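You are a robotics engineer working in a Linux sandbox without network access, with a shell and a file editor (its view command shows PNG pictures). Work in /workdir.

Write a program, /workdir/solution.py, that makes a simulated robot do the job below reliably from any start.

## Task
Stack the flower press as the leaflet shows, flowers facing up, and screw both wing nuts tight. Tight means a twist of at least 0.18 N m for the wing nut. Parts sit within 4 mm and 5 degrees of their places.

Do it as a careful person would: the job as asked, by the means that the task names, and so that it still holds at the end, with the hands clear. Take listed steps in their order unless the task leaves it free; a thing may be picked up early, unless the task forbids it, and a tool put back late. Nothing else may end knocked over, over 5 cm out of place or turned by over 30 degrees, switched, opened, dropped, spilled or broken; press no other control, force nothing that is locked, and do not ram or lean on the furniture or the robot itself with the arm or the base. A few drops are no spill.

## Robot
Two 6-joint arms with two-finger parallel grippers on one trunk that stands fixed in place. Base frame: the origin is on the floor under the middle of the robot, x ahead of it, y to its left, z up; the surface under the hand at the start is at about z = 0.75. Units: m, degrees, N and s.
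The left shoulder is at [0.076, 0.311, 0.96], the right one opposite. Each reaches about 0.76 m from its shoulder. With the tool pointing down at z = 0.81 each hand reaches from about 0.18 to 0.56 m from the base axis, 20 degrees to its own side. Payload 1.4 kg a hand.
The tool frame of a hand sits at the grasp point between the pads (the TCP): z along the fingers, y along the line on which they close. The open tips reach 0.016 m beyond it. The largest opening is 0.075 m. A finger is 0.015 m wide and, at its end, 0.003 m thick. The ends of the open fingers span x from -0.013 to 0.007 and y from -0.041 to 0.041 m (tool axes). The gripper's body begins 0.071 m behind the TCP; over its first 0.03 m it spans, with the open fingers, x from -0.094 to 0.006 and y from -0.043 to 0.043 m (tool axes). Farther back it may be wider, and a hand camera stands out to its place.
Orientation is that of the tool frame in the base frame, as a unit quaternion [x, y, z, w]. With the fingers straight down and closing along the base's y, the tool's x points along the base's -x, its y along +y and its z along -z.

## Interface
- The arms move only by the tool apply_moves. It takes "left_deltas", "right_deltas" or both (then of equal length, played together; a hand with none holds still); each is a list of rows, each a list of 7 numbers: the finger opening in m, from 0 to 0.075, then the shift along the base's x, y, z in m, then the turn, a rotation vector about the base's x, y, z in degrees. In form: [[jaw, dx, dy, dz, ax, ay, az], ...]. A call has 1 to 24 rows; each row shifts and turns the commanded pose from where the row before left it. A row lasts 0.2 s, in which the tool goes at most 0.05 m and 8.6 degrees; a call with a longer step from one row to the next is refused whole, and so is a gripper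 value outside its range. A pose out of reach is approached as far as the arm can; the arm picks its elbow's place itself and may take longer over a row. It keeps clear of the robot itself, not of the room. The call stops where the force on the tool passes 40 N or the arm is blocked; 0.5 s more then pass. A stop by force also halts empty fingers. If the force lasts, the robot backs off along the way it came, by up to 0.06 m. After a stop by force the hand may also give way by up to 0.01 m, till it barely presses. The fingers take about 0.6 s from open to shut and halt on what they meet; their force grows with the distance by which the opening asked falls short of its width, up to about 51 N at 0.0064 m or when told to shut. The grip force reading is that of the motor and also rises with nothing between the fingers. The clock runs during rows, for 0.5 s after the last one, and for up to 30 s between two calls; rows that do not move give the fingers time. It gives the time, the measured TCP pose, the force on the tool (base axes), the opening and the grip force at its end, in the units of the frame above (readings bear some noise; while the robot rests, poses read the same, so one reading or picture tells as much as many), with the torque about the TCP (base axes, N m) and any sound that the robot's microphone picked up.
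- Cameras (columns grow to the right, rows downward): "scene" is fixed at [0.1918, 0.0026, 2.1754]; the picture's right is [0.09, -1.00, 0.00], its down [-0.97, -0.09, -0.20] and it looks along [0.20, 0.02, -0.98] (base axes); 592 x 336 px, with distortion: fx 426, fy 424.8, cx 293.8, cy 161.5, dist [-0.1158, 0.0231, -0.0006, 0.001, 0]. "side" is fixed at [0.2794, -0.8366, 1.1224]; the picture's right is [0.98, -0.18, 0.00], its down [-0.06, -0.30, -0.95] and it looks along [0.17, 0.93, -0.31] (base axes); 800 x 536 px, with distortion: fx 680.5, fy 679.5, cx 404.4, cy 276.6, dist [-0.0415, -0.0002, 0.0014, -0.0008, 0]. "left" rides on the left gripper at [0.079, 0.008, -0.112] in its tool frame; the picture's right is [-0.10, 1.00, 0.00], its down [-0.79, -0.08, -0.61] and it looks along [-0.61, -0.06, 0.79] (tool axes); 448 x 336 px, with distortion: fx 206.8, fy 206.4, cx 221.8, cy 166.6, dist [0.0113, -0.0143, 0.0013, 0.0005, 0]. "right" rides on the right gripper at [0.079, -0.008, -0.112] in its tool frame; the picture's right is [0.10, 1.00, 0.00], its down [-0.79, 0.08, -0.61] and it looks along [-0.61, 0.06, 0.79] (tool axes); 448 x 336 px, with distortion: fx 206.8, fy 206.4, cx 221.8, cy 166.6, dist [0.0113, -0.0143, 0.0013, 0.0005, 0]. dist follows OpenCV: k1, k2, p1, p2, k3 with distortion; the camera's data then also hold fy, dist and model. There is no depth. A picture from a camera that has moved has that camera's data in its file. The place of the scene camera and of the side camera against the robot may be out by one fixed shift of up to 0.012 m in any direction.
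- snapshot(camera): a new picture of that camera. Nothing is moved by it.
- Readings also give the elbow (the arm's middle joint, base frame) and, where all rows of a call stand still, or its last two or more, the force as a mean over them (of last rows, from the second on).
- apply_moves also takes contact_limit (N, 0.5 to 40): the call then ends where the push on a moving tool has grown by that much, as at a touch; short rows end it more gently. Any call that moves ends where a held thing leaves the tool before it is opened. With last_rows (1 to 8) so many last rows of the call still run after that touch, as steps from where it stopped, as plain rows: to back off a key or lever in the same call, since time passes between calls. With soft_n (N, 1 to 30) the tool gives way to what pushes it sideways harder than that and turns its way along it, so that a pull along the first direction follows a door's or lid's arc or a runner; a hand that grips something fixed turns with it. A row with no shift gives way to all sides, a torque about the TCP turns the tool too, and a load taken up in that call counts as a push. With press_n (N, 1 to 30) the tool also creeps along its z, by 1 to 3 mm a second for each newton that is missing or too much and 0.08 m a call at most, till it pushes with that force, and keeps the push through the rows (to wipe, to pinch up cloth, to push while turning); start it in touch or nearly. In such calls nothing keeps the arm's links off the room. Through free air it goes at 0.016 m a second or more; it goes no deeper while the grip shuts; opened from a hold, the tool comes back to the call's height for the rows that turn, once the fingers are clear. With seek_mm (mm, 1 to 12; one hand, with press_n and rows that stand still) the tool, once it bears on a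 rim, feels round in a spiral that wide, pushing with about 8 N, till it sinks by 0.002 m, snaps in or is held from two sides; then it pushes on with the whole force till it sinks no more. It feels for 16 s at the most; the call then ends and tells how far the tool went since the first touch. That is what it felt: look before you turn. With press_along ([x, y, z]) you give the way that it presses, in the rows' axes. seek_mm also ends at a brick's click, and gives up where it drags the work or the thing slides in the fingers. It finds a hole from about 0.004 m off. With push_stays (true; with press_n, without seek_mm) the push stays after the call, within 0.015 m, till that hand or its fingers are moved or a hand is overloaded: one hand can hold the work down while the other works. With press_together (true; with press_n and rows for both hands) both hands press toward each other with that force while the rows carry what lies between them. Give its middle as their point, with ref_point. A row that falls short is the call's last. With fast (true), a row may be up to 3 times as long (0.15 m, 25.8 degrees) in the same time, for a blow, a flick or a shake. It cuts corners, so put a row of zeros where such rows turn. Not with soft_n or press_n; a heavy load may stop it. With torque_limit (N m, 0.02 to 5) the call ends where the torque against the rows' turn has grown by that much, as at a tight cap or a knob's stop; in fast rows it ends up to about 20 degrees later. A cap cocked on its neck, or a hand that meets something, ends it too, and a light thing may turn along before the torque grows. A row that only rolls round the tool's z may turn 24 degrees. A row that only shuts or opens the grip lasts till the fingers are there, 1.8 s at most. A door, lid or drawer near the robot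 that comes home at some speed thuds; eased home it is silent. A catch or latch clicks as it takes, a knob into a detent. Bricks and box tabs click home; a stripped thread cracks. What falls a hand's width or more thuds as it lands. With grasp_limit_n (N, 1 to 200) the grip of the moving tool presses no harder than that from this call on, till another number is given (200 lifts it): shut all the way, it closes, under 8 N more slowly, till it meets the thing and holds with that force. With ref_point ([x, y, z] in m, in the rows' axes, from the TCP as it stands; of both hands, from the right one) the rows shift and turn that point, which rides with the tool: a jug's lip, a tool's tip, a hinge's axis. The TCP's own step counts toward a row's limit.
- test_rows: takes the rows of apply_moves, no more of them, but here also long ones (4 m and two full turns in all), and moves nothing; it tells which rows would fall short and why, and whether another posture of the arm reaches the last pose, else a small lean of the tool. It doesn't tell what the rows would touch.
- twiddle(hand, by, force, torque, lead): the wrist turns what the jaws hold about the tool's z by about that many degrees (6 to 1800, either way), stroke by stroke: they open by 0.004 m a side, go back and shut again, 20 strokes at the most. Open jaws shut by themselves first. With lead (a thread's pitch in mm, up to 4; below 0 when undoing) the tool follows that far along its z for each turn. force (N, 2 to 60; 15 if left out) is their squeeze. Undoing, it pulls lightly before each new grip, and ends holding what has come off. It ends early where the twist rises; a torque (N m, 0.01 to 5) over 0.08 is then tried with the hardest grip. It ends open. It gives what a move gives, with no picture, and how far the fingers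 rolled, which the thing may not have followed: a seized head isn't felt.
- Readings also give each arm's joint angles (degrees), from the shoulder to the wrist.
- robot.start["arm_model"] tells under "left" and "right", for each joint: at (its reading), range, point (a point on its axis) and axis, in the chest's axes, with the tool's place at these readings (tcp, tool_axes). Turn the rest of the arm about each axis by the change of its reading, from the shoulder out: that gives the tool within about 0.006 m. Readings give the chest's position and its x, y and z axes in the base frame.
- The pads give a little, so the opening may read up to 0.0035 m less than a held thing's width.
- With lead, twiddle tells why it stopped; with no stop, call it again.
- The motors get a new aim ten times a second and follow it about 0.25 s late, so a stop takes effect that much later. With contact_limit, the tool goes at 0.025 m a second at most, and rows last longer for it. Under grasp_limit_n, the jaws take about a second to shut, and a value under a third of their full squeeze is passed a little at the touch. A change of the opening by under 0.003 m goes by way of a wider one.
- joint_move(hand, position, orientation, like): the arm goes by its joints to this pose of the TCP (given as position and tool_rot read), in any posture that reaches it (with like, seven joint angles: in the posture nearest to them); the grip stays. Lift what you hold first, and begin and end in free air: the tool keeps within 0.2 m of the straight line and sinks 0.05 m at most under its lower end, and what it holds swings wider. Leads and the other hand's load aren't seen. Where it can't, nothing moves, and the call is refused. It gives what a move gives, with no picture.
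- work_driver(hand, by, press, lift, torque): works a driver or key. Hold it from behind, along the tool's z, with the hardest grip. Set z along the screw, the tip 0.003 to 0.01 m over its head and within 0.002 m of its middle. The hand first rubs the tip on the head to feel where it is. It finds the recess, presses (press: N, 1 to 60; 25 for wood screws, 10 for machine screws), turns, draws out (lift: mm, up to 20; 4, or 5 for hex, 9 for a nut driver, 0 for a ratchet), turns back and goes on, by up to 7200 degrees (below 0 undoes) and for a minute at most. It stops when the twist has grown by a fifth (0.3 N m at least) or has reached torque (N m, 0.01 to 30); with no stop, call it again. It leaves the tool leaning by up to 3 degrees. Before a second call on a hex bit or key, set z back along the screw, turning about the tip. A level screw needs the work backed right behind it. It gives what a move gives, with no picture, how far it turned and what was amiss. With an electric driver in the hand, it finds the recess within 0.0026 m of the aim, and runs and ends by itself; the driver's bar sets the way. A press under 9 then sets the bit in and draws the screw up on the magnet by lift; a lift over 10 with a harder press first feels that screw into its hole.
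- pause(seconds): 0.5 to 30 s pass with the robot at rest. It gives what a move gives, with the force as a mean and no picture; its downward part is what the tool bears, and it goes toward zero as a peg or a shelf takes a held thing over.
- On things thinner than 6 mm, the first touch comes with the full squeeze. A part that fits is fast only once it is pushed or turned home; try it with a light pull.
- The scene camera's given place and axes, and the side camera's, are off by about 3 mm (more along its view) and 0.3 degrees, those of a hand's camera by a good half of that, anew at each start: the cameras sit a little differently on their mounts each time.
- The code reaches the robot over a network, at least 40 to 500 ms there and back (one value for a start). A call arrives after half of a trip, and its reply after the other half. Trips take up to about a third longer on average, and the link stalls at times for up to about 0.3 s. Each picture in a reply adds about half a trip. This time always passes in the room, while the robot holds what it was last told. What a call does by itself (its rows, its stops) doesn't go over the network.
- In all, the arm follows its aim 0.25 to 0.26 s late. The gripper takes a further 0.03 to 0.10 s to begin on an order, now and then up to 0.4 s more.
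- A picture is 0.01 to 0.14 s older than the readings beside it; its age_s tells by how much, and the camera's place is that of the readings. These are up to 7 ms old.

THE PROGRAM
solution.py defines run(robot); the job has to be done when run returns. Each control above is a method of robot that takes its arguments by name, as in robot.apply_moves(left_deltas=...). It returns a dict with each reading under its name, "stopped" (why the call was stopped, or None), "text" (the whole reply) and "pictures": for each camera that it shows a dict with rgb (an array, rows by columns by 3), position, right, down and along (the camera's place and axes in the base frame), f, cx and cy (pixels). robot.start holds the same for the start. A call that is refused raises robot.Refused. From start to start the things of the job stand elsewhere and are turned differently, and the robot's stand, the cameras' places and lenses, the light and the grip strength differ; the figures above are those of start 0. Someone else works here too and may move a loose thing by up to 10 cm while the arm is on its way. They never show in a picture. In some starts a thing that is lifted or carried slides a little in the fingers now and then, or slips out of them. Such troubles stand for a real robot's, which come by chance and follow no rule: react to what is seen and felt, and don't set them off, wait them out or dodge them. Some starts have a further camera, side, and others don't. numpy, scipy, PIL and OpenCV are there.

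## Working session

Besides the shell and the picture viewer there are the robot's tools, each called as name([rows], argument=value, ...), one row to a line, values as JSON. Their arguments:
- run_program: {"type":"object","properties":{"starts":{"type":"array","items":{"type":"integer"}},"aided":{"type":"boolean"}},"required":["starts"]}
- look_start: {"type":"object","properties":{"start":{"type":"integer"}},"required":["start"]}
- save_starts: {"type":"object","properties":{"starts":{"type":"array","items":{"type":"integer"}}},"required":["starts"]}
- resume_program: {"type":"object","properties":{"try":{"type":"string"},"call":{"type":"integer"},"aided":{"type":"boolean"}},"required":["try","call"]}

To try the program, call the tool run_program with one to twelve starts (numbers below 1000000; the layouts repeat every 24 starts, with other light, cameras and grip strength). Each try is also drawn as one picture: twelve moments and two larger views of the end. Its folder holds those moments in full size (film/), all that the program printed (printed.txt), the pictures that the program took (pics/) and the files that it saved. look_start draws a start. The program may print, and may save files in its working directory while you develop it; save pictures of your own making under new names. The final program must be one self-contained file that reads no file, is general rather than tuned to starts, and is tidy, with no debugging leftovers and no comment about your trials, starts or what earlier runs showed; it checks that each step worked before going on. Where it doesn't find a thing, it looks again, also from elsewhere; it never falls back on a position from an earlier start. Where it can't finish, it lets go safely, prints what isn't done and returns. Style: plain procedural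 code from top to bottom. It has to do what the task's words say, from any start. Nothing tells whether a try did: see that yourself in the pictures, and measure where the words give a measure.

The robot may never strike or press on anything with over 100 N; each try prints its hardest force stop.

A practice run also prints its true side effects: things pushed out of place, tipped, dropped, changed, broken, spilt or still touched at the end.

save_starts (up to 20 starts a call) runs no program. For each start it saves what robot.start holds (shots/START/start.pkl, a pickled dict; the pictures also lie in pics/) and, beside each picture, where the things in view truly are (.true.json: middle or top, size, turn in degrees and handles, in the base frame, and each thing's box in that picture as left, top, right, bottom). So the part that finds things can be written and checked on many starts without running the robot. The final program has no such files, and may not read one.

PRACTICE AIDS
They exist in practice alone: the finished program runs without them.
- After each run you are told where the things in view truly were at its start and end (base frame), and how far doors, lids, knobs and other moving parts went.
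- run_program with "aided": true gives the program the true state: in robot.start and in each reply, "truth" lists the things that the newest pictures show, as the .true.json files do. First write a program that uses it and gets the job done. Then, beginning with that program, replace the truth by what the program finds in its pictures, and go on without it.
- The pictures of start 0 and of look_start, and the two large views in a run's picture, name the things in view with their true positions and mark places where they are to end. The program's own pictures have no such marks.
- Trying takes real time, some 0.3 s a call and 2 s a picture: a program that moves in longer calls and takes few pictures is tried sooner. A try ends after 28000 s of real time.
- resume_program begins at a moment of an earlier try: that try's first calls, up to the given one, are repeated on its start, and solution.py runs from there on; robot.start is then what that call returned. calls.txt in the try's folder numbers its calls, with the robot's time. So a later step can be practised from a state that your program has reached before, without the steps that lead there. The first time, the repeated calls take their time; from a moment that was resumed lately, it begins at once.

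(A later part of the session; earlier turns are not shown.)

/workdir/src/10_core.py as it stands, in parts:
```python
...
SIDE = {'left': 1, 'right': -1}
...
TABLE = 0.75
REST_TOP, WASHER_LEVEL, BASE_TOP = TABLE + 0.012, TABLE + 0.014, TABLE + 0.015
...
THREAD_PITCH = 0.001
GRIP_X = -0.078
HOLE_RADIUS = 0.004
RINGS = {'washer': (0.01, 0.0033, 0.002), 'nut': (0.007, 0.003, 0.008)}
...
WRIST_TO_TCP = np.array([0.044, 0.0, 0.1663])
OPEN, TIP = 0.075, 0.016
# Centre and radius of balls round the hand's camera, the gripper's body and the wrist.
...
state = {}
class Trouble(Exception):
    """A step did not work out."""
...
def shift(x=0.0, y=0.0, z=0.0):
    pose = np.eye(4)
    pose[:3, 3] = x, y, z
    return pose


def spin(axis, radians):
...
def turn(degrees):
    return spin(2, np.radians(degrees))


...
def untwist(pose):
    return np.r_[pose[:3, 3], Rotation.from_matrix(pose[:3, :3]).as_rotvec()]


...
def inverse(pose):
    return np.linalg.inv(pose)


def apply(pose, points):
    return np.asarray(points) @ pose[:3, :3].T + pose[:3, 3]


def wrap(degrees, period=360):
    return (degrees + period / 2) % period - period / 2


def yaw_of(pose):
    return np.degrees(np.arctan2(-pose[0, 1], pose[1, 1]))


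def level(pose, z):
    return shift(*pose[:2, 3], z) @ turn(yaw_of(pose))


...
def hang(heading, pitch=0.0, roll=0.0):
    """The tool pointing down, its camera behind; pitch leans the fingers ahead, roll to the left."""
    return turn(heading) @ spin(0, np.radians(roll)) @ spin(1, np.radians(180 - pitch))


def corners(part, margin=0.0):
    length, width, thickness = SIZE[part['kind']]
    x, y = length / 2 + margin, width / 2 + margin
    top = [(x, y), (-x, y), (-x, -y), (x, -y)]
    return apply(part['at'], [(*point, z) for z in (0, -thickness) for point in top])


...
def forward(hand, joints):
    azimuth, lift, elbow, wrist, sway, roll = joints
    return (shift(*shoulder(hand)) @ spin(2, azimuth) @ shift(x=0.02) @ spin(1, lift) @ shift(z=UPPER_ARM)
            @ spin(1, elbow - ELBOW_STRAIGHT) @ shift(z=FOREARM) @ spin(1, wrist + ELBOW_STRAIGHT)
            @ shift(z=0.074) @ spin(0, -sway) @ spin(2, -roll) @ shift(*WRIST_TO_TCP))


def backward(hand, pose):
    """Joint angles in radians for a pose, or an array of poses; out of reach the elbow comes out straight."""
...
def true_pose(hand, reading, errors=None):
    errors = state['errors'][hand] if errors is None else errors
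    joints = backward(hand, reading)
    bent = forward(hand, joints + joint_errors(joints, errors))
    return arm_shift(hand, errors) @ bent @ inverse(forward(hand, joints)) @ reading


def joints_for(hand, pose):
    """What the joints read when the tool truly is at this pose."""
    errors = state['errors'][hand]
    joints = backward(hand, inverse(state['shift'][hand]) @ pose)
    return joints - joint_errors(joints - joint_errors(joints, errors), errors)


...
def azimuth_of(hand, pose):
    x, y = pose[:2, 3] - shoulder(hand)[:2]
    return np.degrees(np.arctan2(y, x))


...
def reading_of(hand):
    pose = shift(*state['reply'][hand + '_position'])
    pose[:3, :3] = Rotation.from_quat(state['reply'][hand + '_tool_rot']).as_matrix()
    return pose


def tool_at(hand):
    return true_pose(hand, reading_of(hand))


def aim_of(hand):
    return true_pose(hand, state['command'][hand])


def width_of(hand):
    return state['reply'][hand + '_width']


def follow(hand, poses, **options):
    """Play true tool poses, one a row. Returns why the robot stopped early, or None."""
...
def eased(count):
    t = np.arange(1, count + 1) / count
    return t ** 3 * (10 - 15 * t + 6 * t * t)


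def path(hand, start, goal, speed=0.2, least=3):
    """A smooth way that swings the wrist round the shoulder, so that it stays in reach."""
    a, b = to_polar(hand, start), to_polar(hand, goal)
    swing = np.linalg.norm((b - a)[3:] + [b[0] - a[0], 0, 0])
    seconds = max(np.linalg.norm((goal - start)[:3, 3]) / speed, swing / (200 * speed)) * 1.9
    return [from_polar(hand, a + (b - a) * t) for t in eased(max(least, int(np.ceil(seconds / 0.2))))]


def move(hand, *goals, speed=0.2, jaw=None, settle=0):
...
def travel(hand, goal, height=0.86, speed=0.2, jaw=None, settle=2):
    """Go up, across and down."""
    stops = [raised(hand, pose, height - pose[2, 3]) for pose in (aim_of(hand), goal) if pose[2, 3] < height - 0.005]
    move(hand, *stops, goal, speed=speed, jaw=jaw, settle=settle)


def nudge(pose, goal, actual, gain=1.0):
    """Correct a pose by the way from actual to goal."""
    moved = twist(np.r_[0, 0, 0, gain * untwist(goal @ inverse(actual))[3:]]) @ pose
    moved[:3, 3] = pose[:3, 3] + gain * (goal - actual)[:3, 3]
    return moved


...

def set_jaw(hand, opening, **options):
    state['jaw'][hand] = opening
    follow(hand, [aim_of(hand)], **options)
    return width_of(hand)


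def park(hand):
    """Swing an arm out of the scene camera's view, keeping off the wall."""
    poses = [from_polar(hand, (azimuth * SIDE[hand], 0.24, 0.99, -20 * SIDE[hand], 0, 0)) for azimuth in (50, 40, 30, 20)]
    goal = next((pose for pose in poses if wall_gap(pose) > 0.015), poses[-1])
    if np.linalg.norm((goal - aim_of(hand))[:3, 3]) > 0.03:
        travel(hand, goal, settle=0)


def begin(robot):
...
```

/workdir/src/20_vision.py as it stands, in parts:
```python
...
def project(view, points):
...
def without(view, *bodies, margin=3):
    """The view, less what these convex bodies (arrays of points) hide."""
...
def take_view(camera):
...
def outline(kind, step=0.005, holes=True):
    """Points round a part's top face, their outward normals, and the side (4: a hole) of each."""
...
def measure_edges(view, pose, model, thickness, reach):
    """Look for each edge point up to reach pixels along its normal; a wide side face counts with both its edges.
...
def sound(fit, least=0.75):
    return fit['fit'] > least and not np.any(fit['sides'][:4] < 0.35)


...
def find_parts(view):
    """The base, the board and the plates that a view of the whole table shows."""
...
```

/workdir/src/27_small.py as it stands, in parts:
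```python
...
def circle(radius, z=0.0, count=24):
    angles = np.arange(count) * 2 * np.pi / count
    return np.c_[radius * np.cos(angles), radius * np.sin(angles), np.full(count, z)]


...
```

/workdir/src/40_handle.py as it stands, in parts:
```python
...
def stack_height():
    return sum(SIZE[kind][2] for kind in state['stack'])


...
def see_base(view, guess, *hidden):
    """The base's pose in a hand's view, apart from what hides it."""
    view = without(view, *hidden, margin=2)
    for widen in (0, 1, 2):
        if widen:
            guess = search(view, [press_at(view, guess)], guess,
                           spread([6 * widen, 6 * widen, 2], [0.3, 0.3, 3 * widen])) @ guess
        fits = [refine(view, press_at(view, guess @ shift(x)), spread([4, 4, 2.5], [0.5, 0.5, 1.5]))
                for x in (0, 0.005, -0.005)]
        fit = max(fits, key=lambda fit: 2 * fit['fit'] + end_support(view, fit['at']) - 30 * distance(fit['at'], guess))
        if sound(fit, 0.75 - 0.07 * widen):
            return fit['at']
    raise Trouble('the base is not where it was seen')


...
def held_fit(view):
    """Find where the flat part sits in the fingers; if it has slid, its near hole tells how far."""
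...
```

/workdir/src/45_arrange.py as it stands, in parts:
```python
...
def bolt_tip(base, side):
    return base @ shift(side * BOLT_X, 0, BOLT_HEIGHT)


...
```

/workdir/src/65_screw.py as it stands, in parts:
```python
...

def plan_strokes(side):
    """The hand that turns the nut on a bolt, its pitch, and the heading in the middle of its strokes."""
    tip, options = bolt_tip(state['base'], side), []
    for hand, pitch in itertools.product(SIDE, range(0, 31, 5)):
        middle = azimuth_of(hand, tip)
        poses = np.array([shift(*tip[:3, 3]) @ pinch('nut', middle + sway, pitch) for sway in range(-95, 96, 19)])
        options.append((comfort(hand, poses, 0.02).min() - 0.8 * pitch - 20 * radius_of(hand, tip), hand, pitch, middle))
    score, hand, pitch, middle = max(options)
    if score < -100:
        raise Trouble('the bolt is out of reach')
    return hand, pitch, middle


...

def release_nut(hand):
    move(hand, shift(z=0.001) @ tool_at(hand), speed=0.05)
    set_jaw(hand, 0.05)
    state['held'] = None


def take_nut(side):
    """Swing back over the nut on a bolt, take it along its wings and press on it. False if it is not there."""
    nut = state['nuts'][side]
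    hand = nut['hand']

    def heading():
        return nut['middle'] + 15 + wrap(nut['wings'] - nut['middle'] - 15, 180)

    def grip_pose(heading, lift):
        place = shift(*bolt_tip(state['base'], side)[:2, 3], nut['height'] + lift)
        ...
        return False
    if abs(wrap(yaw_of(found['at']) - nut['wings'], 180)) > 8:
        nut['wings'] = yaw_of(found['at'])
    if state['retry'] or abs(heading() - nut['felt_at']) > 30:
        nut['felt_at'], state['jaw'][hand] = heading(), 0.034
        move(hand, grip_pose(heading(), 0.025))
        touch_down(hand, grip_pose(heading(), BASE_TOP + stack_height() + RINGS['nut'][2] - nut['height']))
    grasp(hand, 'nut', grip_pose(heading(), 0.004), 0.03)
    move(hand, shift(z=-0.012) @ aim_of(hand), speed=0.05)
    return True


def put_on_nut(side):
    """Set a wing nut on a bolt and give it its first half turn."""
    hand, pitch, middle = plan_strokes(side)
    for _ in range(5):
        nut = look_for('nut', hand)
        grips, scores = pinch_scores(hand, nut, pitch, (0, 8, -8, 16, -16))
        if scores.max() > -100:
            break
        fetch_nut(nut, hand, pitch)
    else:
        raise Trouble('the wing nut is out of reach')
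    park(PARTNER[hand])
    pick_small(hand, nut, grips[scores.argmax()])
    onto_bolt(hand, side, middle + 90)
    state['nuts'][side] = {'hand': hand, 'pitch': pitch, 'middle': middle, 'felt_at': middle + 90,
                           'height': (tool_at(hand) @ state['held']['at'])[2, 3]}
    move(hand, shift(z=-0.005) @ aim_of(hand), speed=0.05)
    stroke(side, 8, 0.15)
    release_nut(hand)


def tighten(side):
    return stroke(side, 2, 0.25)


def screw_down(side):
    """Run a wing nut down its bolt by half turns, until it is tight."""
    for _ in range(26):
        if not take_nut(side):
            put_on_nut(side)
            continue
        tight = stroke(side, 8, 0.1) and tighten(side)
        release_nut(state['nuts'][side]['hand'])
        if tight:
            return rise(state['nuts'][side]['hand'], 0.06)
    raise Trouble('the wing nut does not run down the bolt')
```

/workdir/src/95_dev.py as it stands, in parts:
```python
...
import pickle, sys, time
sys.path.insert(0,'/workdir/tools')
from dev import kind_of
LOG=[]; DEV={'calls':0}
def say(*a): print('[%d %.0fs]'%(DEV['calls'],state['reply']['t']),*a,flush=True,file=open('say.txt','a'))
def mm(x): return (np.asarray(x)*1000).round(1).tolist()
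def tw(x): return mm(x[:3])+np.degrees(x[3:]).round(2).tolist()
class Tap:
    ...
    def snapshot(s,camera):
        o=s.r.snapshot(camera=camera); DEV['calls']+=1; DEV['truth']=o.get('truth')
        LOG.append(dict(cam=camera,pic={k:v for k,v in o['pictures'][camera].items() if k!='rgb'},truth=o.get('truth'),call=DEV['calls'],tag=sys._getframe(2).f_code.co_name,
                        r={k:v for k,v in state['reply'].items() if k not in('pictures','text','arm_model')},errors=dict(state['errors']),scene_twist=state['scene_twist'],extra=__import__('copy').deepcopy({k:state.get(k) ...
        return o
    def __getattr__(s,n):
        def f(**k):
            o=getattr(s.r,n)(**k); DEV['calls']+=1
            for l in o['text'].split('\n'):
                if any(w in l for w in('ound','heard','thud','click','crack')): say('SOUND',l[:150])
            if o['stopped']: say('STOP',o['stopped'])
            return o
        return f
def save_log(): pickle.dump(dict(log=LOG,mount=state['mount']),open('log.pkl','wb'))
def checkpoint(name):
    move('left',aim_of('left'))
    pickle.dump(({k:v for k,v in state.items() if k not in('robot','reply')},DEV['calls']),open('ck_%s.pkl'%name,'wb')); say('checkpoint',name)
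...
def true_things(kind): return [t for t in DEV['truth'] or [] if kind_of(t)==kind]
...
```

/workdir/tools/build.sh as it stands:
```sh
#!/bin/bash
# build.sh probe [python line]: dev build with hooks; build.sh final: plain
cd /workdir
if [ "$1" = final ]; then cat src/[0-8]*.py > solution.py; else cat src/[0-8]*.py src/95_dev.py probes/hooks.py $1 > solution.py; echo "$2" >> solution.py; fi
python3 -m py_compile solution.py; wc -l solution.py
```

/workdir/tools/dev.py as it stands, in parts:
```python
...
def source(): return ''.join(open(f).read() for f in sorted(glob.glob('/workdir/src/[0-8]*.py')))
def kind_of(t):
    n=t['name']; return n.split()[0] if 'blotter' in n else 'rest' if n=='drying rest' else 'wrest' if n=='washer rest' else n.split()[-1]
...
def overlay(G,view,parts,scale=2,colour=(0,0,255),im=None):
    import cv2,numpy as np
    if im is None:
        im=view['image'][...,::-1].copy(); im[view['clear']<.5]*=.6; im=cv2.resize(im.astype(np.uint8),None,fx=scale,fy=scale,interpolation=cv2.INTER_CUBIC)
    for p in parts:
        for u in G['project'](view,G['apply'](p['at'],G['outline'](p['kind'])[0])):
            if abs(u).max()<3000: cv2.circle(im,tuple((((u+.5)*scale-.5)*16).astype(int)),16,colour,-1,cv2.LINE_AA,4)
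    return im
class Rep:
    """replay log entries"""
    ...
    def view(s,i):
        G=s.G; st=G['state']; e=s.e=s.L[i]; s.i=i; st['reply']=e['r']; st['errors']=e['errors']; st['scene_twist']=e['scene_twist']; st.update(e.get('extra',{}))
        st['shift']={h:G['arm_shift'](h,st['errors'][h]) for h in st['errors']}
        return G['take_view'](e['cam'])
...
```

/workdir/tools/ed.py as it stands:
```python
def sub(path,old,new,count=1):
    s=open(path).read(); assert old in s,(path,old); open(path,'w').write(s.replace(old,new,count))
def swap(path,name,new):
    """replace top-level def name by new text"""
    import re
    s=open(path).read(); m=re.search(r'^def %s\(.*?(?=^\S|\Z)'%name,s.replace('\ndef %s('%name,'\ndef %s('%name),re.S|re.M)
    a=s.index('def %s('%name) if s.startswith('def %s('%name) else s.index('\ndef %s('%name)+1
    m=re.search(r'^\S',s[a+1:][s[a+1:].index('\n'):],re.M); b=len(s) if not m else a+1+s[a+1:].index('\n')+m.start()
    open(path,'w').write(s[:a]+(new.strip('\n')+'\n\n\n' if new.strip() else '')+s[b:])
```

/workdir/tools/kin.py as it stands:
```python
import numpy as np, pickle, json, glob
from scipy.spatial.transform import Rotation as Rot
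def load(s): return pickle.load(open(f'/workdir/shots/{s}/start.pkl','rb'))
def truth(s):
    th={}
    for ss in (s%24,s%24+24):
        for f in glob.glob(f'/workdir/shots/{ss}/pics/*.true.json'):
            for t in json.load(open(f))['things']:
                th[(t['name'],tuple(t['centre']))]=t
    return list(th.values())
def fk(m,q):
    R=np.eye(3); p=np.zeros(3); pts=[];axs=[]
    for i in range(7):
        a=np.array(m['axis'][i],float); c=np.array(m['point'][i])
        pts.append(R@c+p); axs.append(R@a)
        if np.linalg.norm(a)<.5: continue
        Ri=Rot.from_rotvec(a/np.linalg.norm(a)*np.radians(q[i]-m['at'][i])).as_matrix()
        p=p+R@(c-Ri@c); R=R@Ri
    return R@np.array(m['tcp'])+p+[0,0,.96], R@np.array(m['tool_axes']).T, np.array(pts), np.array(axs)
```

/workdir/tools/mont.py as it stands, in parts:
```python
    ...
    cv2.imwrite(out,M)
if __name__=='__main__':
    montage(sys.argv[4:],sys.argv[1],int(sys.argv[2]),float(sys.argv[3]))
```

View /workdir/view/a.png

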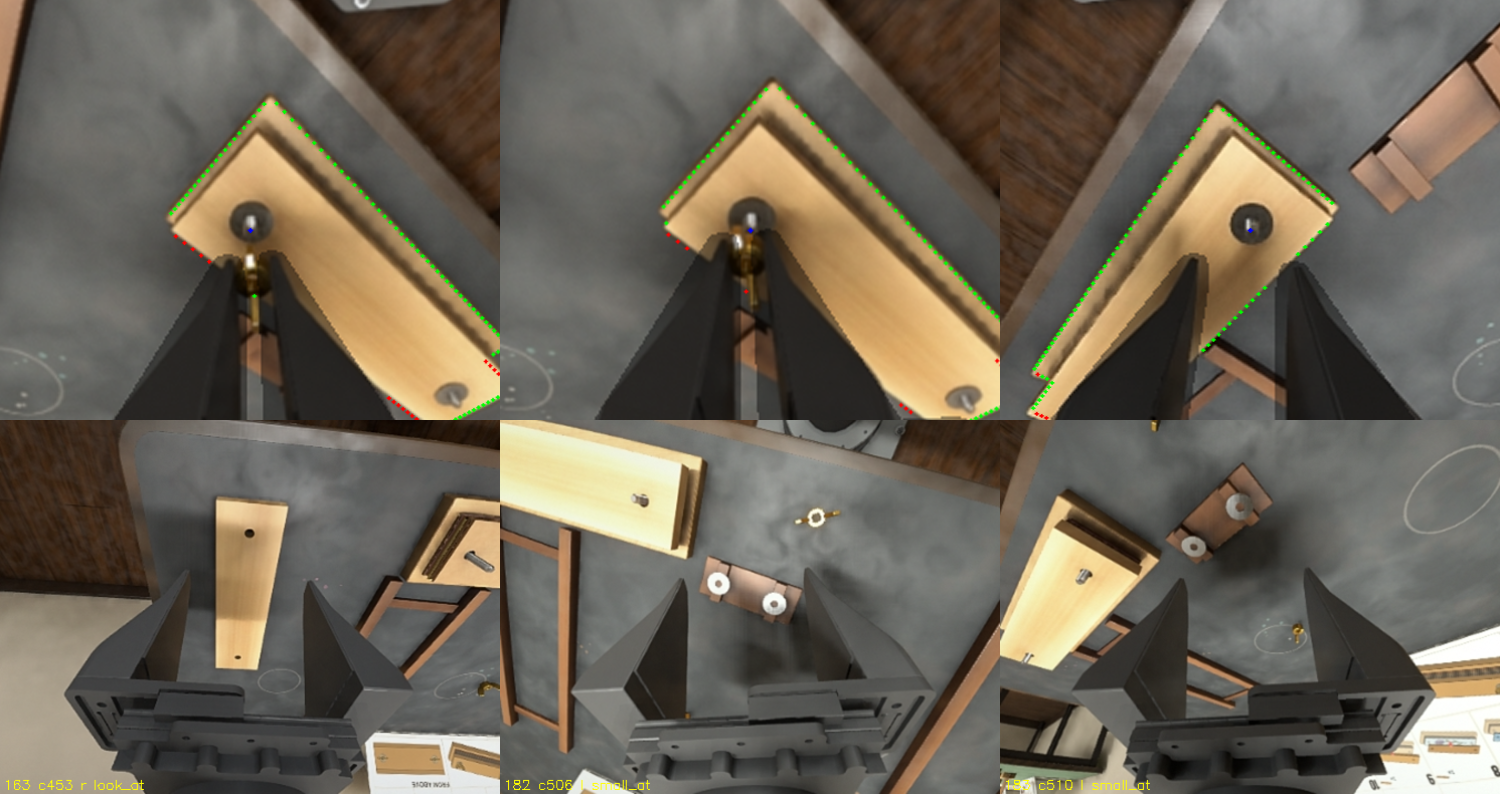

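```bash
cd /workdir && cat > /tmp/e1.py <<'E'
import sys; sys.path.insert(0,'/workdir/tools')
from ed import *
sub('src/95_dev.py',"LOG=[];","LOG=[]; CALLS=[];")
sub('src/95_dev.py',"DEV['calls']+=1\n            for l","""DEV['calls']+=1
            fr=sys._getframe(1); names=[]
            while fr and len(names)<7: names.append(fr.f_code.co_name); fr=fr.f_back
            CALLS.append(dict(call=DEV['calls'],k={a:(np.float32(b) if 'deltas' in a else b) for a,b in k.items()},by=names,cmd=dict(state['command']),errors=dict(state['errors']),r={a:b for a,b in o.items() if a not in('pictures','arm_model','truth','text')}))
            for l""")
sub('src/95_dev.py',"dict(log=LOG,","dict(log=LOG,calls=CALLS,")
sub('src/40_handle.py',"        if sound(fit, 0.75 - 0.07 * widen):\n","        if fit['fit'] > 0.75 - 0.07 * widen and np.all(np.any(fit['sides'][:4].reshape(2, 2) > 0.6, axis=1)):\n")
E
python3 /tmp/e1.py; cat > probes/stiff.py <<'E'
def run(robot):
    begin(Tap(robot))
    try:
        for hand,pt,heads in(('right',(0.36,-0.38),(0,80)),('right',(0.52,-0.36),(0,-80)),('left',(0.36,0.1),(0,80,-80))):
            for h in heads:
                p=shift(*pt,TABLE); p=p@hang(azimuth_of(hand,p)+h)@shift(z=-TIP)
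                travel(hand,shift(z=.03)@p,jaw=0.0)
                for d in(-.01,-.025,-.04): move(hand,shift(z=d)@p,speed=.05,settle=3); say(hand,d,state['reply'][hand+'_wrist_force'],state['reply'][hand+'_moment'],tw(untwist(inverse(aim_of(hand))@tool_at(hand))))
                q=aim_of(hand)
                for t in(shift(.008,0,0),shift(-.008,0,0),shift(0,.008,0),shift(0,-.008,0),turn(5),turn(-5),spin(0,.05),spin(0,-.05),spin(1,.05),spin(1,-.05)): move(hand,q@t,speed=.05,settle=3)
                move(hand,shift(z=.05)@p,speed=.1,settle=2)
            park(hand)
    finally: save_log()
E
tools/build.sh probes/stiff.py
```

```text
1973 solution.py
```

run_program(starts=[1], aided=true)

```text
start 1: the program ran to its end; ended at 301 s after 115 calls; force stops 0; side effects: none; picture: runs/027_start1/film.png
truly, at the start (base frame, m): press base middle [0.554, 0.125, 0.778], turned -83.0 degrees; corrugated spacer middle [0.424, 0.374, 0.763], turned -79.0 degrees; pink flower blotter middle [0.447, -0.159, 0.763], turned -80.0 degrees; corrugated spacer middle [0.509, 0.39, 0.763], turned -79.0 degrees; yellow flower blotter middle [0.618, -0.127, 0.763], turned -80.0 degrees; corrugated spacer middle [0.595, 0.407, 0.763], turned -79.0 degrees; blue flower blotter middle [0.361, -0.175, 0.763], turned -80.0 degrees; corrugated spacer middle [0.68, 0.423, 0.763], turned -79.0 degrees; press board middle [0.351, -0.128, 0.77], turned 94.0 degrees; washer middle [0.456, 0.124, 0.764], turned -89.0 degrees; washer middle [0.456, 0.072, 0.764], turned -89.0 degrees; wing nut middle [0.336, 0.244, 0.758], turned -109.0 degrees; wing nut middle [0.641, 0.119, 0.758], turned 41.0 degrees; washer rest middle [0.456, 0.098, 0.756], turned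 -89.0 degrees; drying rest middle [0.49, -0.151, 0.756], turned -80.0 degrees; drying rest middle [0.552, 0.399, 0.756], turned -79.0 degrees
truly, at the end (base frame, m): press base middle [0.554, 0.125, 0.778], turned -83.0 degrees; corrugated spacer middle [0.424, 0.374, 0.763], turned -79.0 degrees; pink flower blotter middle [0.447, -0.159, 0.763], turned -80.0 degrees; corrugated spacer middle [0.509, 0.39, 0.763], turned -79.0 degrees; yellow flower blotter middle [0.618, -0.127, 0.763], turned -80.0 degrees; corrugated spacer middle [0.595, 0.407, 0.763], turned -79.0 degrees; blue flower blotter middle [0.361, -0.175, 0.763], turned -80.0 degrees; corrugated spacer middle [0.68, 0.423, 0.763], turned -79.0 degrees; press board middle [0.351, -0.128, 0.77], turned 94.0 degrees; washer middle [0.456, 0.124, 0.764], turned -89.0 degrees; washer middle [0.456, 0.072, 0.764], turned -89.0 degrees; wing nut middle [0.336, 0.244, 0.758], turned -109.0 degrees; wing nut middle [0.641, 0.119, 0.758], turned 41.0 degrees; drying rest middle [0.552, 0.399, 0.756], turned -79.0 degrees; washer rest middle [0.456, 0.098, 0.756], turned -89.0 degrees
```

```bash
cd /workdir && head -6 runs/027_start1/say.txt | cut -c1-140; cat > tools/k0.py <<'E'
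import sys; sys.path.insert(0,'/workdir/tools')
from dev import *
exec(source())
def jac(hand,q):
    T=forward(hand,q); return np.array([np.r_[(U:=forward(hand,q+d))[:3,3]-T[:3,3],untwist(U@inverse(T))[3:]]/1e-6 for d in np.eye(6)*1e-6]).T
for run in sys.argv[1:]:
  C=pickle.load(open(f'runs/{run}/log.pkl','rb'))['calls']
  for hand in SIDE:
    X=[];Y=[];Q=[]
    for c,n in zip(C,C[1:]):
        rows=c['k'].get(hand+'_deltas')
        if rows is None or len(rows)==24 or c['r']['stopped'] or abs(rows[-1,1:]).max()>1e-6: continue
        state['reply']=c['r']; q=backward(hand,reading_of(hand)); qc=backward(hand,c['cmd'][hand])
        X.append(q-qc); Y.append(jac(hand,q).T@np.r_[c['r'][hand+'_wrist_force'],c['r'][hand+'_moment']]); Q.append(q)
    X,Y=np.array(X),np.array(Y); print(run,hand,len(X))
    for j in range(6):
        A=np.c_[X[:,j],np.ones(len(X))]; k=np.linalg.lstsq(A,Y[:,j],rcond=None)[0]; print('  ',j,k.round(2),'res %.3f'%(A@k-Y[:,j]).std(),'range',Y[:,j].min().round(2),Y[:,j].max().round(2))
E
python3 tools/k0.py 027_start1
```

```text
[2 6s] right -0.01 [-0.2, -0.8, 5.9] [0.02, -0.01, 0.03] [-2.2, -0.6, -9.3, 0.08, -0.24, 0.13]
[3 8s] right -0.025 [-1.7, -0.1, 15.7] [0.0, 0.03, -0.02] [-2.1, -0.5, -23.5, 0.21, -0.14, 0.13]
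[4 10s] right -0.04 [-3.1, 0.3, 25.0] [0.04, 0.04, -0.01] [-2.3, -0.8, -37.8, 0.14, 0.21, 0.02]
[18 47s] right -0.01 [-2.0, 0.9, 7.6] [0.12, -0.04, -0.01] [-0.1, -0.9, -8.5, 0.35, 0.09, 0.23]
[19 49s] right -0.025 [-4.2, 2.8, 18.1] [0.18, -0.13, 0.09] [0.4, -1.1, -22.7, 0.3, 0.6, 0.23]
[20 51s] right -0.04 [-6.7, 4.7, 29.8] [0.29, -0.15, 0.04] [0.6, -0.8, -36.7, 0.13, 1.71, 0.23]
027_start1 left 44
   0 [7.565e+01 6.000e-02] res 0.226 range -1.95 1.9
   1 [ 7.583e+01 -4.000e-02] res 0.523 range -7.32 0.58
   2 [7.376e+01 5.000e-02] res 0.343 range -3.38 0.4
   3 [10.31  0.11] res 0.290 range -0.15 1.99
   4 [ 9.59 -0.03] res 0.129 range -0.67 0.53
   5 [ 9.73 -0.02] res 0.067 range -0.36 0.24
027_start1 right 60
   0 [ 7.396e+01 -2.000e-02] res 0.216 range -1.46 2.03
   1 [75.77 -0.2 ] res 0.573 range -8.09 0.38
   2 [71.51 -0.08] res 0.334 range -3.9 0.46
   3 [9.49 0.07] res 0.324 range -0.2 2.07
   4 [8.75 0.02] res 0.121 range -0.71 0.44
   5 [8.13 0.01] res 0.057 range -0.31 0.26
```

```bash
cd /workdir && cat > /tmp/e1.py <<'E'
import sys; sys.path.insert(0,'/workdir/tools')
from ed import *
sub('src/10_core.py',"OPEN, TIP =","JOINT_STIFFNESS = np.array([80, 80, 80, 10, 10, 10])\nOPEN, TIP =")
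sub('src/10_core.py',"def set_jaw(",'''def bearing_down(hand, pose, force):
    """The aim at which the soft joints press the fingertips straight down, while the tool is held at a pose."""
    joints = joints_for(hand, pose)
    heights = [apply(forward(hand, joints + step), (0, 0, TIP))[2] for step in np.eye(7, 6) * 1e-5]
    levers = (np.array(heights[:6]) - heights[6]) / 1e-5
    return true_pose(hand, forward(hand, joints - force * levers / JOINT_STIFFNESS))


def set_jaw(''')
swap('src/65_screw.py','stroke','''
def bear_on(hand, pose, force):
    follow(hand, [nudge(aim_of(hand), bearing_down(hand, pose, force), aim_of(hand), t) for t in [*eased(8), 1]])


def stroke_poses(side, step):
    """The poses that turn the held nut clockwise by steps, as far as the wrist goes."""
    nut, axis = state['nuts'][side], shift(*bolt_tip(state['base'], side)[:2, 3])
    start = tool_at(nut['hand'])
    angle = max(wrap(yaw_of(start) - nut['middle']) + 90, 1)
    return [axis @ turn(-a) @ inverse(axis) @ start for a in np.linspace(0, angle, int(angle / step) + 2)]


def stroke(side, force):
    """Turn the held nut as far as the wrist goes, pressing on it. True if it met resistance on the way."""
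    nut = state['nuts'][side]
    hand, poses = nut['hand'], stroke_poses(side, 8)
    bear_on(hand, poses[0], force)
    stopped = follow(hand, [bearing_down(hand, pose, force) for pose in poses[1:]], torque_limit=0.12)
    turns = (wrap(yaw_of(poses[0]) - yaw_of(tool_at(hand)) - 90) + 90) / 360
    nut['height'] = max(nut['height'] - THREAD_PITCH * turns, nut_seat())
    return stopped is not None
''')
sub('src/65_screw.py',"def plan_strokes(",'''def nut_seat():
    """The height of the top of a wing nut's boss when it has run down."""
    return BASE_TOP + stack_height() + RINGS['washer'][2] + RINGS['nut'][2]


def plan_strokes(''')
swap('src/65_screw.py','release_nut','''
def release_nut(side):
    nut = state['nuts'][side]
    bear_on(nut['hand'], tool_at(nut['hand']), 0)
    nut['wings'] = yaw_of(tool_at(nut['hand']))
    set_jaw(nut['hand'], 0.05)
    state['held'] = None
''')
sub('src/65_screw.py',"    move(hand, shift(z=-0.012) @ aim_of(hand), speed=0.05)\n","")
sub('src/65_screw.py',"take it along its wings and press on it.","and take it along its wings.")
sub('src/65_screw.py',"nut on a bolt, and take","nut on a bolt and take")
sub('src/65_screw.py',"""    move(hand, shift(z=-0.005) @ aim_of(hand), speed=0.05)
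    stroke(side, 8, 0.15)
    release_nut(hand)
""","""    stroke(side, 5)
    release_nut(side)
""")
swap('src/65_screw.py','tighten','''
def tighten(side):
    """Turn the held nut on in small steps. True once it is tight, False at the end of the wrist's way.

    The hand bears down hard, so that the press does not turn on the table.
    """
    hand, poses = state['nuts'][side]['hand'], stroke_poses(side, 4)
    bear_on(hand, poses[0], HOLD_DOWN)
    torques = []
    for pose in poses[1:]:
        if follow(hand, [bearing_down(hand, pose, HOLD_DOWN)] * 3):
            raise Trouble('the hand was stopped while tightening')
        torques.append(state['reply'][hand + '_moment'][2])
        if np.mean([0, *torques][-2:]) > TIGHT:
            return True
    return False
''')
sub('src/65_screw.py',"""        tight = stroke(side, 8, 0.1) and tighten(side)
        release_nut(state['nuts'][side]['hand'])
""","""        tight = stroke(side, 12) and tighten(side)
        release_nut(side)
""")
sub('src/10_core.py',"GRIP_X =","TIGHT, HOLD_DOWN = 0.4, 27\nGRIP_X =")
E
python3 /tmp/e1.py; cat > probes/full.py <<'E'
def truth_line(*kinds): return [(t['centre'],t['yaw']) for t in DEV['truth'] or [] if kind_of(t) in kinds and (t['centre'][2]>.79 or kind_of(t)=='base')]
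_stroke=stroke
def stroke(side,force):
    n=state['nuts'][side]; hand=n['hand']; z0=tool_at(hand)[2,3]; o=_stroke(side,force); r=state['reply']
    say('stroke',o,'z',mm([z0,tool_at(hand)[2,3],n['height']]),'yaw',round(wrap(yaw_of(tool_at(hand))-n['middle'])),'M',r[hand+'_moment'],'F',r[hand+'_wrist_force'],'w',width_of(hand),truth_line('nut','base')); return o
def tighten(side):
    n=state['nuts'][side]; hand=n['hand']; poses=stroke_poses(side,4); take_view(hand); b0=true_things('base')[0]['yaw']
    bear_on(hand,poses[0],HOLD_DOWN)
    for i,pose in enumerate(poses):
        if follow(hand,[bearing_down(hand,pose,HOLD_DOWN)]*3): raise Trouble('stopped')
        r=state['reply']; m=r[hand+'_moment'][2]
        if i%2==0: take_view(hand)
        say('tight',round(wrap(yaw_of(tool_at(hand))-n['middle']),1),tw(untwist(inverse(pose)@tool_at(hand))),'M',r[hand+'_moment'],'F',r[hand+'_wrist_force'],truth_line('nut','base') if i%2==0 else '')
        if m>(.45 if side<0 else 1.2) or abs(wrap(true_things('base')[0]['yaw']-b0))>8: return True
def stepper(f):
    def g(*a):
        f(*a)
        DEV['n']=DEV.get('n',0)+1; checkpoint('%02d'%DEV['n'])
    return g
get_ready,free_the_blotters,place_base,check_top,put_on_washer,screw_down=map(stepper,(get_ready,free_the_blotters,place_base,check_top,put_on_washer,screw_down))
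_rc=recover
def recover(): say('TROUBLE',sys.exc_info()[1]); _rc()
_td=touch_down
def touch_down(hand,touch):
    z=state['errors'][hand][12]; _td(hand,touch); say('touch',hand,'excess',mm(z-state['errors'][hand][12]),'lag',mm((tool_at(hand)-aim_of(hand))[:3,3]))
_run=run
def run(robot):
    try: _run(Tap(robot))
    finally: save_log()
E
cat > /tmp/t3.py <<'E'
import sys; sys.path.insert(0,'/workdir/tools')
from dev import *
exec(source())
for run in sys.argv[1:]:
    R=Rep(globals(),run); out=[]
    for i,e in enumerate(R.L):
        if e['tag']=='survey' and e['extra']['stack']:
            v=R.view(i); B=[p for p in find_parts(v) if p['kind']=='base']; t=[t for t in e['truth'] if kind_of(t)=='base'][0]
            out.append((len(state['stack']),B and round(float(np.linalg.norm(B[0]['at'][:2,3]-t['centre'][:2])*1e3))))
    print(run,out)
E
python3 /tmp/t3.py 026_start1 026_start2 & python3 /tmp/t3.py 026_start4 025_start3; wait; tools/build.sh probes/full.py
```

```text
026_start1 [(1, 3), (2, 3), (3, 3), (3, 3), (4, 3), (4, 3), (5, 2), (6, 2), (6, 2), (7, 3), (8, 3), (8, 3)]
026_start2 [(1, 1), (2, 1), (3, 1), (3, 1), (4, 0), (5, 1), (6, 1), (6, 1), (7, 1)]
026_start4 [(1, 2), (2, 2), (3, 2), (3, 2), (4, 2), (5, 2), (6, 2), (6, 2), (7, 2), (7, 2)]
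025_start3 [(1, 2), (2, 2), (3, 2), (4, 1), (5, 2), (6, 2), (6, 2), (7, 2)]
2027 solution.py
```

run_program(starts=[2,1], aided=true)

```text
start 2: the program crashed; ended at 1373 s after 589 calls; force stops 0; side effects: pr top is still touched; picture: runs/028_start2/film.png
truly, at the start (base frame, m): press base middle [0.54, 0.025, 0.778], turned -106.0 degrees; corrugated spacer middle [0.404, 0.355, 0.763], turned -110.0 degrees; pink flower blotter middle [0.504, -0.271, 0.763], turned -87.0 degrees; corrugated spacer middle [0.486, 0.325, 0.763], turned -110.0 degrees; yellow flower blotter middle [0.678, -0.263, 0.763], turned -87.0 degrees; corrugated spacer middle [0.567, 0.295, 0.763], turned -110.0 degrees; blue flower blotter middle [0.417, -0.275, 0.763], turned -87.0 degrees; corrugated spacer middle [0.649, 0.265, 0.763], turned -110.0 degrees; press board middle [0.541, -0.233, 0.77], turned -133.0 degrees; washer middle [0.399, 0.064, 0.764], turned -104.0 degrees; washer middle [0.386, 0.014, 0.764], turned -104.0 degrees; wing nut middle [0.361, -0.105, 0.758], turned -82.0 degrees; wing nut middle [0.647, 0.122, 0.758], turned -128.0 degrees; washer rest middle [0.393, 0.039, 0.756], turned -104.0 degrees; drying rest middle [0.526, 0.31, 0.756], turned -110.0 degrees; drying rest middle [0.548, -0.269, 0.756], turned -87.0 degrees
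truly, at the end (base frame, m): press base middle [0.467, 0.017, 0.778], turned -98.0 degrees; corrugated spacer middle [0.466, 0.017, 0.766], turned 83.0 degrees; pink flower blotter middle [0.466, 0.018, 0.769], turned -97.0 degrees; corrugated spacer middle [0.467, 0.017, 0.771], turned 82.0 degrees; yellow flower blotter middle [0.467, 0.017, 0.774], turned -98.0 degrees; corrugated spacer middle [0.466, 0.016, 0.776], turned 82.0 degrees; blue flower blotter middle [0.467, 0.018, 0.779], turned -97.0 degrees; corrugated spacer middle [0.467, 0.017, 0.781], turned 82.0 degrees; press board middle [0.466, 0.016, 0.847], turned -98.0 degrees; washer middle [0.399, 0.064, 0.764], turned -104.0 degrees; washer middle [0.386, 0.014, 0.764], turned -104.0 degrees; wing nut middle [0.361, -0.105, 0.758], turned -82.0 degrees; wing nut middle [0.647, 0.122, 0.758], turned -128.0 degrees; washer rest middle [0.393, 0.039, 0.756], turned -104.0 degrees; drying rest middle [0.526, 0.31, 0.756], turned -110.0 degrees; drying rest middle [0.548, -0.269, 0.756], turned -87.0 degrees
While stacking the board: the base is not where it was seen
While stacking the board: the base is not where it was seen
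While stacking the board: the base is not where it was seen
While stacking the board: the base is not where it was seen
Traceback (most recent call last):
  File "solution.py", line 1914, in run
    step(*arguments)
    ~~~~^^^^^^^^^^^^
  File "solution.py", line 1486, in stack_part
    lay_on_bolts(hand)
    ~~~~~~~~~~~~^^^^^^
  File "solution.py", line 1405, in lay_on_bolts
    pose = measure()
  File "solution.py", line 1391, in measure
    return seen_from_far_end(watcher, kind, held_over_base(hand))
  File "solution.py", line 1969, in seen_from_far_end
    p=_sf(hand,kind,pose); T=[t for t in true_things(kind) if np.linalg.norm(t['centre'][:2]-state['base'][:2,3])<.03]
  File "solution.py", line 1364, in seen_from_far_end
    state['watched'] = see_base(view, state['watched'], *([corners(part, 0.003)] if state['held'] else []))
                       ~~~~~~~~^^^^^^^^^^^^^^^^^^^^^^^^^^^^^^^^^^^^^^^^^^^^^^^^^^^^^^^^^^^^^^^^^^^^^^^^^^^^
  File "solution.py", line 1067, in see_base
    raise Trouble('the base is not where it was seen')
<run_path>.Trouble: the base is not where it was seen

During handling of the above exception, another exception occurred:

Traceback (most recent call last):
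  File "solution.py", line 2025, in run
    try: _run(Tap(robot))
         ~~~~^^^^^^^^^^^^
  File "solution.py", line 1918, in run
    recover()
    ~~~~~~~^^
  File "solution.py", line 2019, in recover
    def recover(): say('TROUBLE',sys.exc_info()[1]); _rc()
                                                     ~~~^^
  File "solution.py", line 1895, in recover
    put_down(hand, held['from'])
    ~~~~~~~~^^^^^^^^^^^^^^^^^^^^
  File "solution.py", line 1156, in put_down
    goal = place @ inverse(state['held']['at'])
                           ~~~~~~~~~~~~~^^^^^^
TypeError: 'NoneType' object is not subscriptable

start 1: the program crashed; ended at 1104 s after 517 calls; force stops 0; side effects: pr top is still touched; picture: runs/028_start1/film.png
truly, at the start (base frame, m): press base middle [0.554, 0.125, 0.778], turned -83.0 degrees; corrugated spacer middle [0.424, 0.374, 0.763], turned -79.0 degrees; pink flower blotter middle [0.447, -0.159, 0.763], turned -80.0 degrees; corrugated spacer middle [0.509, 0.39, 0.763], turned -79.0 degrees; yellow flower blotter middle [0.618, -0.127, 0.763], turned -80.0 degrees; corrugated spacer middle [0.595, 0.407, 0.763], turned -79.0 degrees; blue flower blotter middle [0.361, -0.175, 0.763], turned -80.0 degrees; corrugated spacer middle [0.68, 0.423, 0.763], turned -79.0 degrees; press board middle [0.351, -0.128, 0.77], turned 94.0 degrees; washer middle [0.456, 0.124, 0.764], turned -89.0 degrees; washer middle [0.456, 0.072, 0.764], turned -89.0 degrees; wing nut middle [0.336, 0.244, 0.758], turned -109.0 degrees; wing nut middle [0.641, 0.119, 0.758], turned 41.0 degrees; washer rest middle [0.456, 0.098, 0.756], turned -89.0 degrees; drying rest middle [0.49, -0.151, 0.756], turned -80.0 degrees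; drying rest middle [0.552, 0.399, 0.756], turned -79.0 degrees
truly, at the end (base frame, m): press base middle [0.374, 0.086, 0.778], turned -90.0 degrees; corrugated spacer middle [0.375, 0.085, 0.766], turned 90.0 degrees; pink flower blotter middle [0.373, 0.087, 0.769], turned -90.0 degrees; corrugated spacer middle [0.373, 0.085, 0.771], turned 90.0 degrees; yellow flower blotter middle [0.374, 0.087, 0.774], turned -90.0 degrees; corrugated spacer middle [0.375, 0.086, 0.776], turned 90.0 degrees; blue flower blotter middle [0.375, 0.087, 0.779], turned -90.0 degrees; corrugated spacer middle [0.373, 0.085, 0.781], turned 90.0 degrees; press board middle [0.372, 0.084, 0.848], turned 91.0 degrees; washer middle [0.456, 0.124, 0.764], turned -89.0 degrees; washer middle [0.456, 0.072, 0.764], turned -89.0 degrees; wing nut middle [0.336, 0.244, 0.758], turned -109.0 degrees; wing nut middle [0.641, 0.119, 0.758], turned 41.0 degrees; washer rest middle [0.456, 0.098, 0.756], turned -89.0 degrees; drying rest middle [0.489, -0.151, 0.756], turned -80.0 degrees; drying rest middle [0.552, 0.398, 0.756], turned -79.0 degrees
While stacking the board: the base is not where it was seen
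While stacking the board: the base is not where it was seen
Traceback (most recent call last):
  File "solution.py", line 1914, in run
    step(*arguments)
    ~~~~^^^^^^^^^^^^
  File "solution.py", line 1486, in stack_part
    lay_on_bolts(hand)
    ~~~~~~~~~~~~^^^^^^
  File "solution.py", line 1403, in lay_on_bolts
    find_bolt(hand, lambda: state['base'][:3, :3] @ hole_gaps(kind, held_over_base(hand))[0], 0.001, 0.007, 0.0025)
    ~~~~~~~~~^^^^^^^^^^^^^^^^^^^^^^^^^^^^^^^^^^^^^^^^^^^^^^^^^^^^^^^^^^^^^^^^^^^^^^^^^^^^^^^^^^^^^^^^^^^^^^^^^^^^^^
  File "solution.py", line 1332, in find_bolt
    gap = gap_now()
  File "solution.py", line 1403, in <lambda>
    find_bolt(hand, lambda: state['base'][:3, :3] @ hole_gaps(kind, held_over_base(hand))[0], 0.001, 0.007, 0.0025)
                                                                    ~~~~~~~~~~~~~~^^^^^^
  File "solution.py", line 1966, in held_over_base
    p=_hb(hand); say('own',mm(hole_gaps(state['held']['kind'],p)),'lag',mm((tool_at(hand)-aim_of(hand))[:3,3])); return p
  File "solution.py", line 1356, in held_over_base
    state['base'] = see_base(view, level(state['base'], BASE_TOP), corners(part, 0.001))
                    ~~~~~~~~^^^^^^^^^^^^^^^^^^^^^^^^^^^^^^^^^^^^^^^^^^^^^^^^^^^^^^^^^^^^
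  File "solution.py", line 1067, in see_base
    raise Trouble('the base is not where it was seen')
<run_path>.Trouble: the base is not where it was seen

During handling of the above exception, another exception occurred:

Traceback (most recent call last):
  File "solution.py", line 2025, in run
    try: _run(Tap(robot))
         ~~~~^^^^^^^^^^^^
  File "solution.py", line 1918, in run
    recover()
    ~~~~~~~^^
  File "solution.py", line 2019, in recover
    def recover(): say('TROUBLE',sys.exc_info()[1]); _rc()
                                                     ~~~^^
  File "solution.py", line 1895, in recover
    put_down(hand, held['from'])
    ~~~~~~~~^^^^^^^^^^^^^^^^^^^^
  File "solution.py", line 1156, in put_down
    goal = place @ inverse(state['held']['at'])
                           ~~~~~~~~~~~~~^^^^^^
TypeError: 'NoneType' object is not subscriptable
```

```bash
cd /workdir && cat > tools/sb0.py <<'E'
# see_base replay: sb0.py scale run:call ...
import sys; sys.path.insert(0,'/workdir/tools')
from dev import *
exec(source())
_r=refine; FS=[]; ARG=[]
def refine(*a,**k):
    f=_r(*a,**k); FS.append(f); return f
_sb=see_base
def see_base(v,g,*h):
    FS.clear(); ARG[:]=[v,g,h,None,[]]
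    try: ARG[3]=_sb(v,g,*h)
    finally: ARG[4]=list(FS)
    return ARG[3]
def replay(R,i):
    e=R.L[i]; tag=e['tag']; ARG.clear()
    try:
        if tag=='seen_from_far_end':
            v=R.view(i-1)
            if state['held']: k=state['held']['kind']; p=inverse(R.L[i]['extra']['base'])@held_fit(v)['at']
            else: k=state['stack'][-1]; p=shift(z=stack_height())
            v=R.view(i); see_base(v,state['watched'],*([corners({'kind':k,'at':state['watched']@p},.003)] if state['held'] else []))
        else:
            v=R.view(i); see_base(v,level(state['base'],BASE_TOP),*([corners(held_fit(v),.001)] if tag=='held_over_base' else []))
    except Trouble: pass
    return list(ARG)
if __name__=='__main__':
  ims=[]; SC=float(sys.argv[1])
  for a in sys.argv[2:]:
    run,c=a.split(':'); R=Rep(globals(),run); i=[i for i,e in enumerate(R.L) if e['call']==int(c)][0]; v,g,h,b,fs=replay(R,i)
    print(a,R.e['tag'],b is not None,[(round(float(f['fit']),2),f['sides'][:4].round(1).tolist(),(untwist(inverse(g)@f['at'])[:3]*1e3).round(1).tolist()) for f in fs[:3]])
    v=without(v,*h,margin=2); im=overlay(globals(),v,[],SC); f=next((f for f in fs if f['at'] is b),fs[0])
    o=f.get('outline') or outline('base'); m,_,vis=measure_edges(v,f['at'],o,.015,2)
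    for u,mi,vi in zip(project(v,apply(f['at'],o[0])),m,vis):
        if vi: cv2.circle(im,tuple((((u+.5)*SC-.5)*16).astype(int)),24,(0,255,0) if abs(mi)<1 else (0,0,255),-1,cv2.LINE_AA,4)
    t=min((bolt_tip(f['at'],s)[:3,3] for s in(1,-1)),key=lambda p:np.linalg.norm(p-v['at'][:3,3])); c=project(v,t)
    cv2.circle(im,tuple((((c+.5)*SC-.5)*16).astype(int)),32,(255,0,0),-1,cv2.LINE_AA,4)
    ims.append(cv2.getRectSubPix(im,(500,420),(float(c[0]*SC),float(c[1]*SC-20))))
  while len(ims)%3: ims.append(ims[0]*0)
  cv2.imwrite('view/a.png',np.vstack([np.hstack(ims[i:i+3]) for i in range(0,len(ims),3)]))
E
A=$(for r in 028_start1 028_start2; do grep TROUBLE runs/$r/say.txt | head -3| sed "s/^\[\([0-9]*\).*/$r:\1/"; done); python3 tools/sb0.py 2 $A | cut -c1-250
```

```text
028_start1:481 seen_from_far_end False [(1.0, [1.0, nan, nan, nan], [0.5, -0.4, 0.0]), (1.0, [1.0, nan, nan, nan], [0.6, -0.4, 0.3]), (1.0, [1.0, nan, nan, nan], [0.3, -0.3, -0.5])]
028_start1:514 held_over_base False [(1.0, [nan, 1.0, nan, nan], [0.1, 0.2, -0.5]), (0.64, [nan, 0.6, nan, nan], [7.4, -0.0, -0.1]), (1.0, [nan, 1.0, nan, nan], [0.0, 0.2, -0.3])]
028_start2:472 seen_from_far_end False [(1.0, [1.0, nan, nan, nan], [-0.1, -0.1, -0.6]), (1.0, [1.0, nan, nan, nan], [0.1, -0.1, -0.2]), (1.0, [1.0, nan, nan, nan], [-0.2, -0.2, -0.8])]
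028_start2:510 seen_from_far_end False [(1.0, [1.0, nan, nan, nan], [-0.0, -0.1, -0.2]), (1.0, [1.0, nan, nan, nan], [0.1, -0.1, 0.1]), (1.0, [1.0, nan, nan, nan], [-0.2, -0.1, -0.5])]
028_start2:547 seen_from_far_end False [(1.0, [1.0, nan, nan, nan], [0.2, -0.1, 0.3]), (1.0, [1.0, nan, nan, nan], [0.4, -0.1, 0.6]), (1.0, [1.0, nan, nan, nan], [0.0, -0.1, -0.1])]
```

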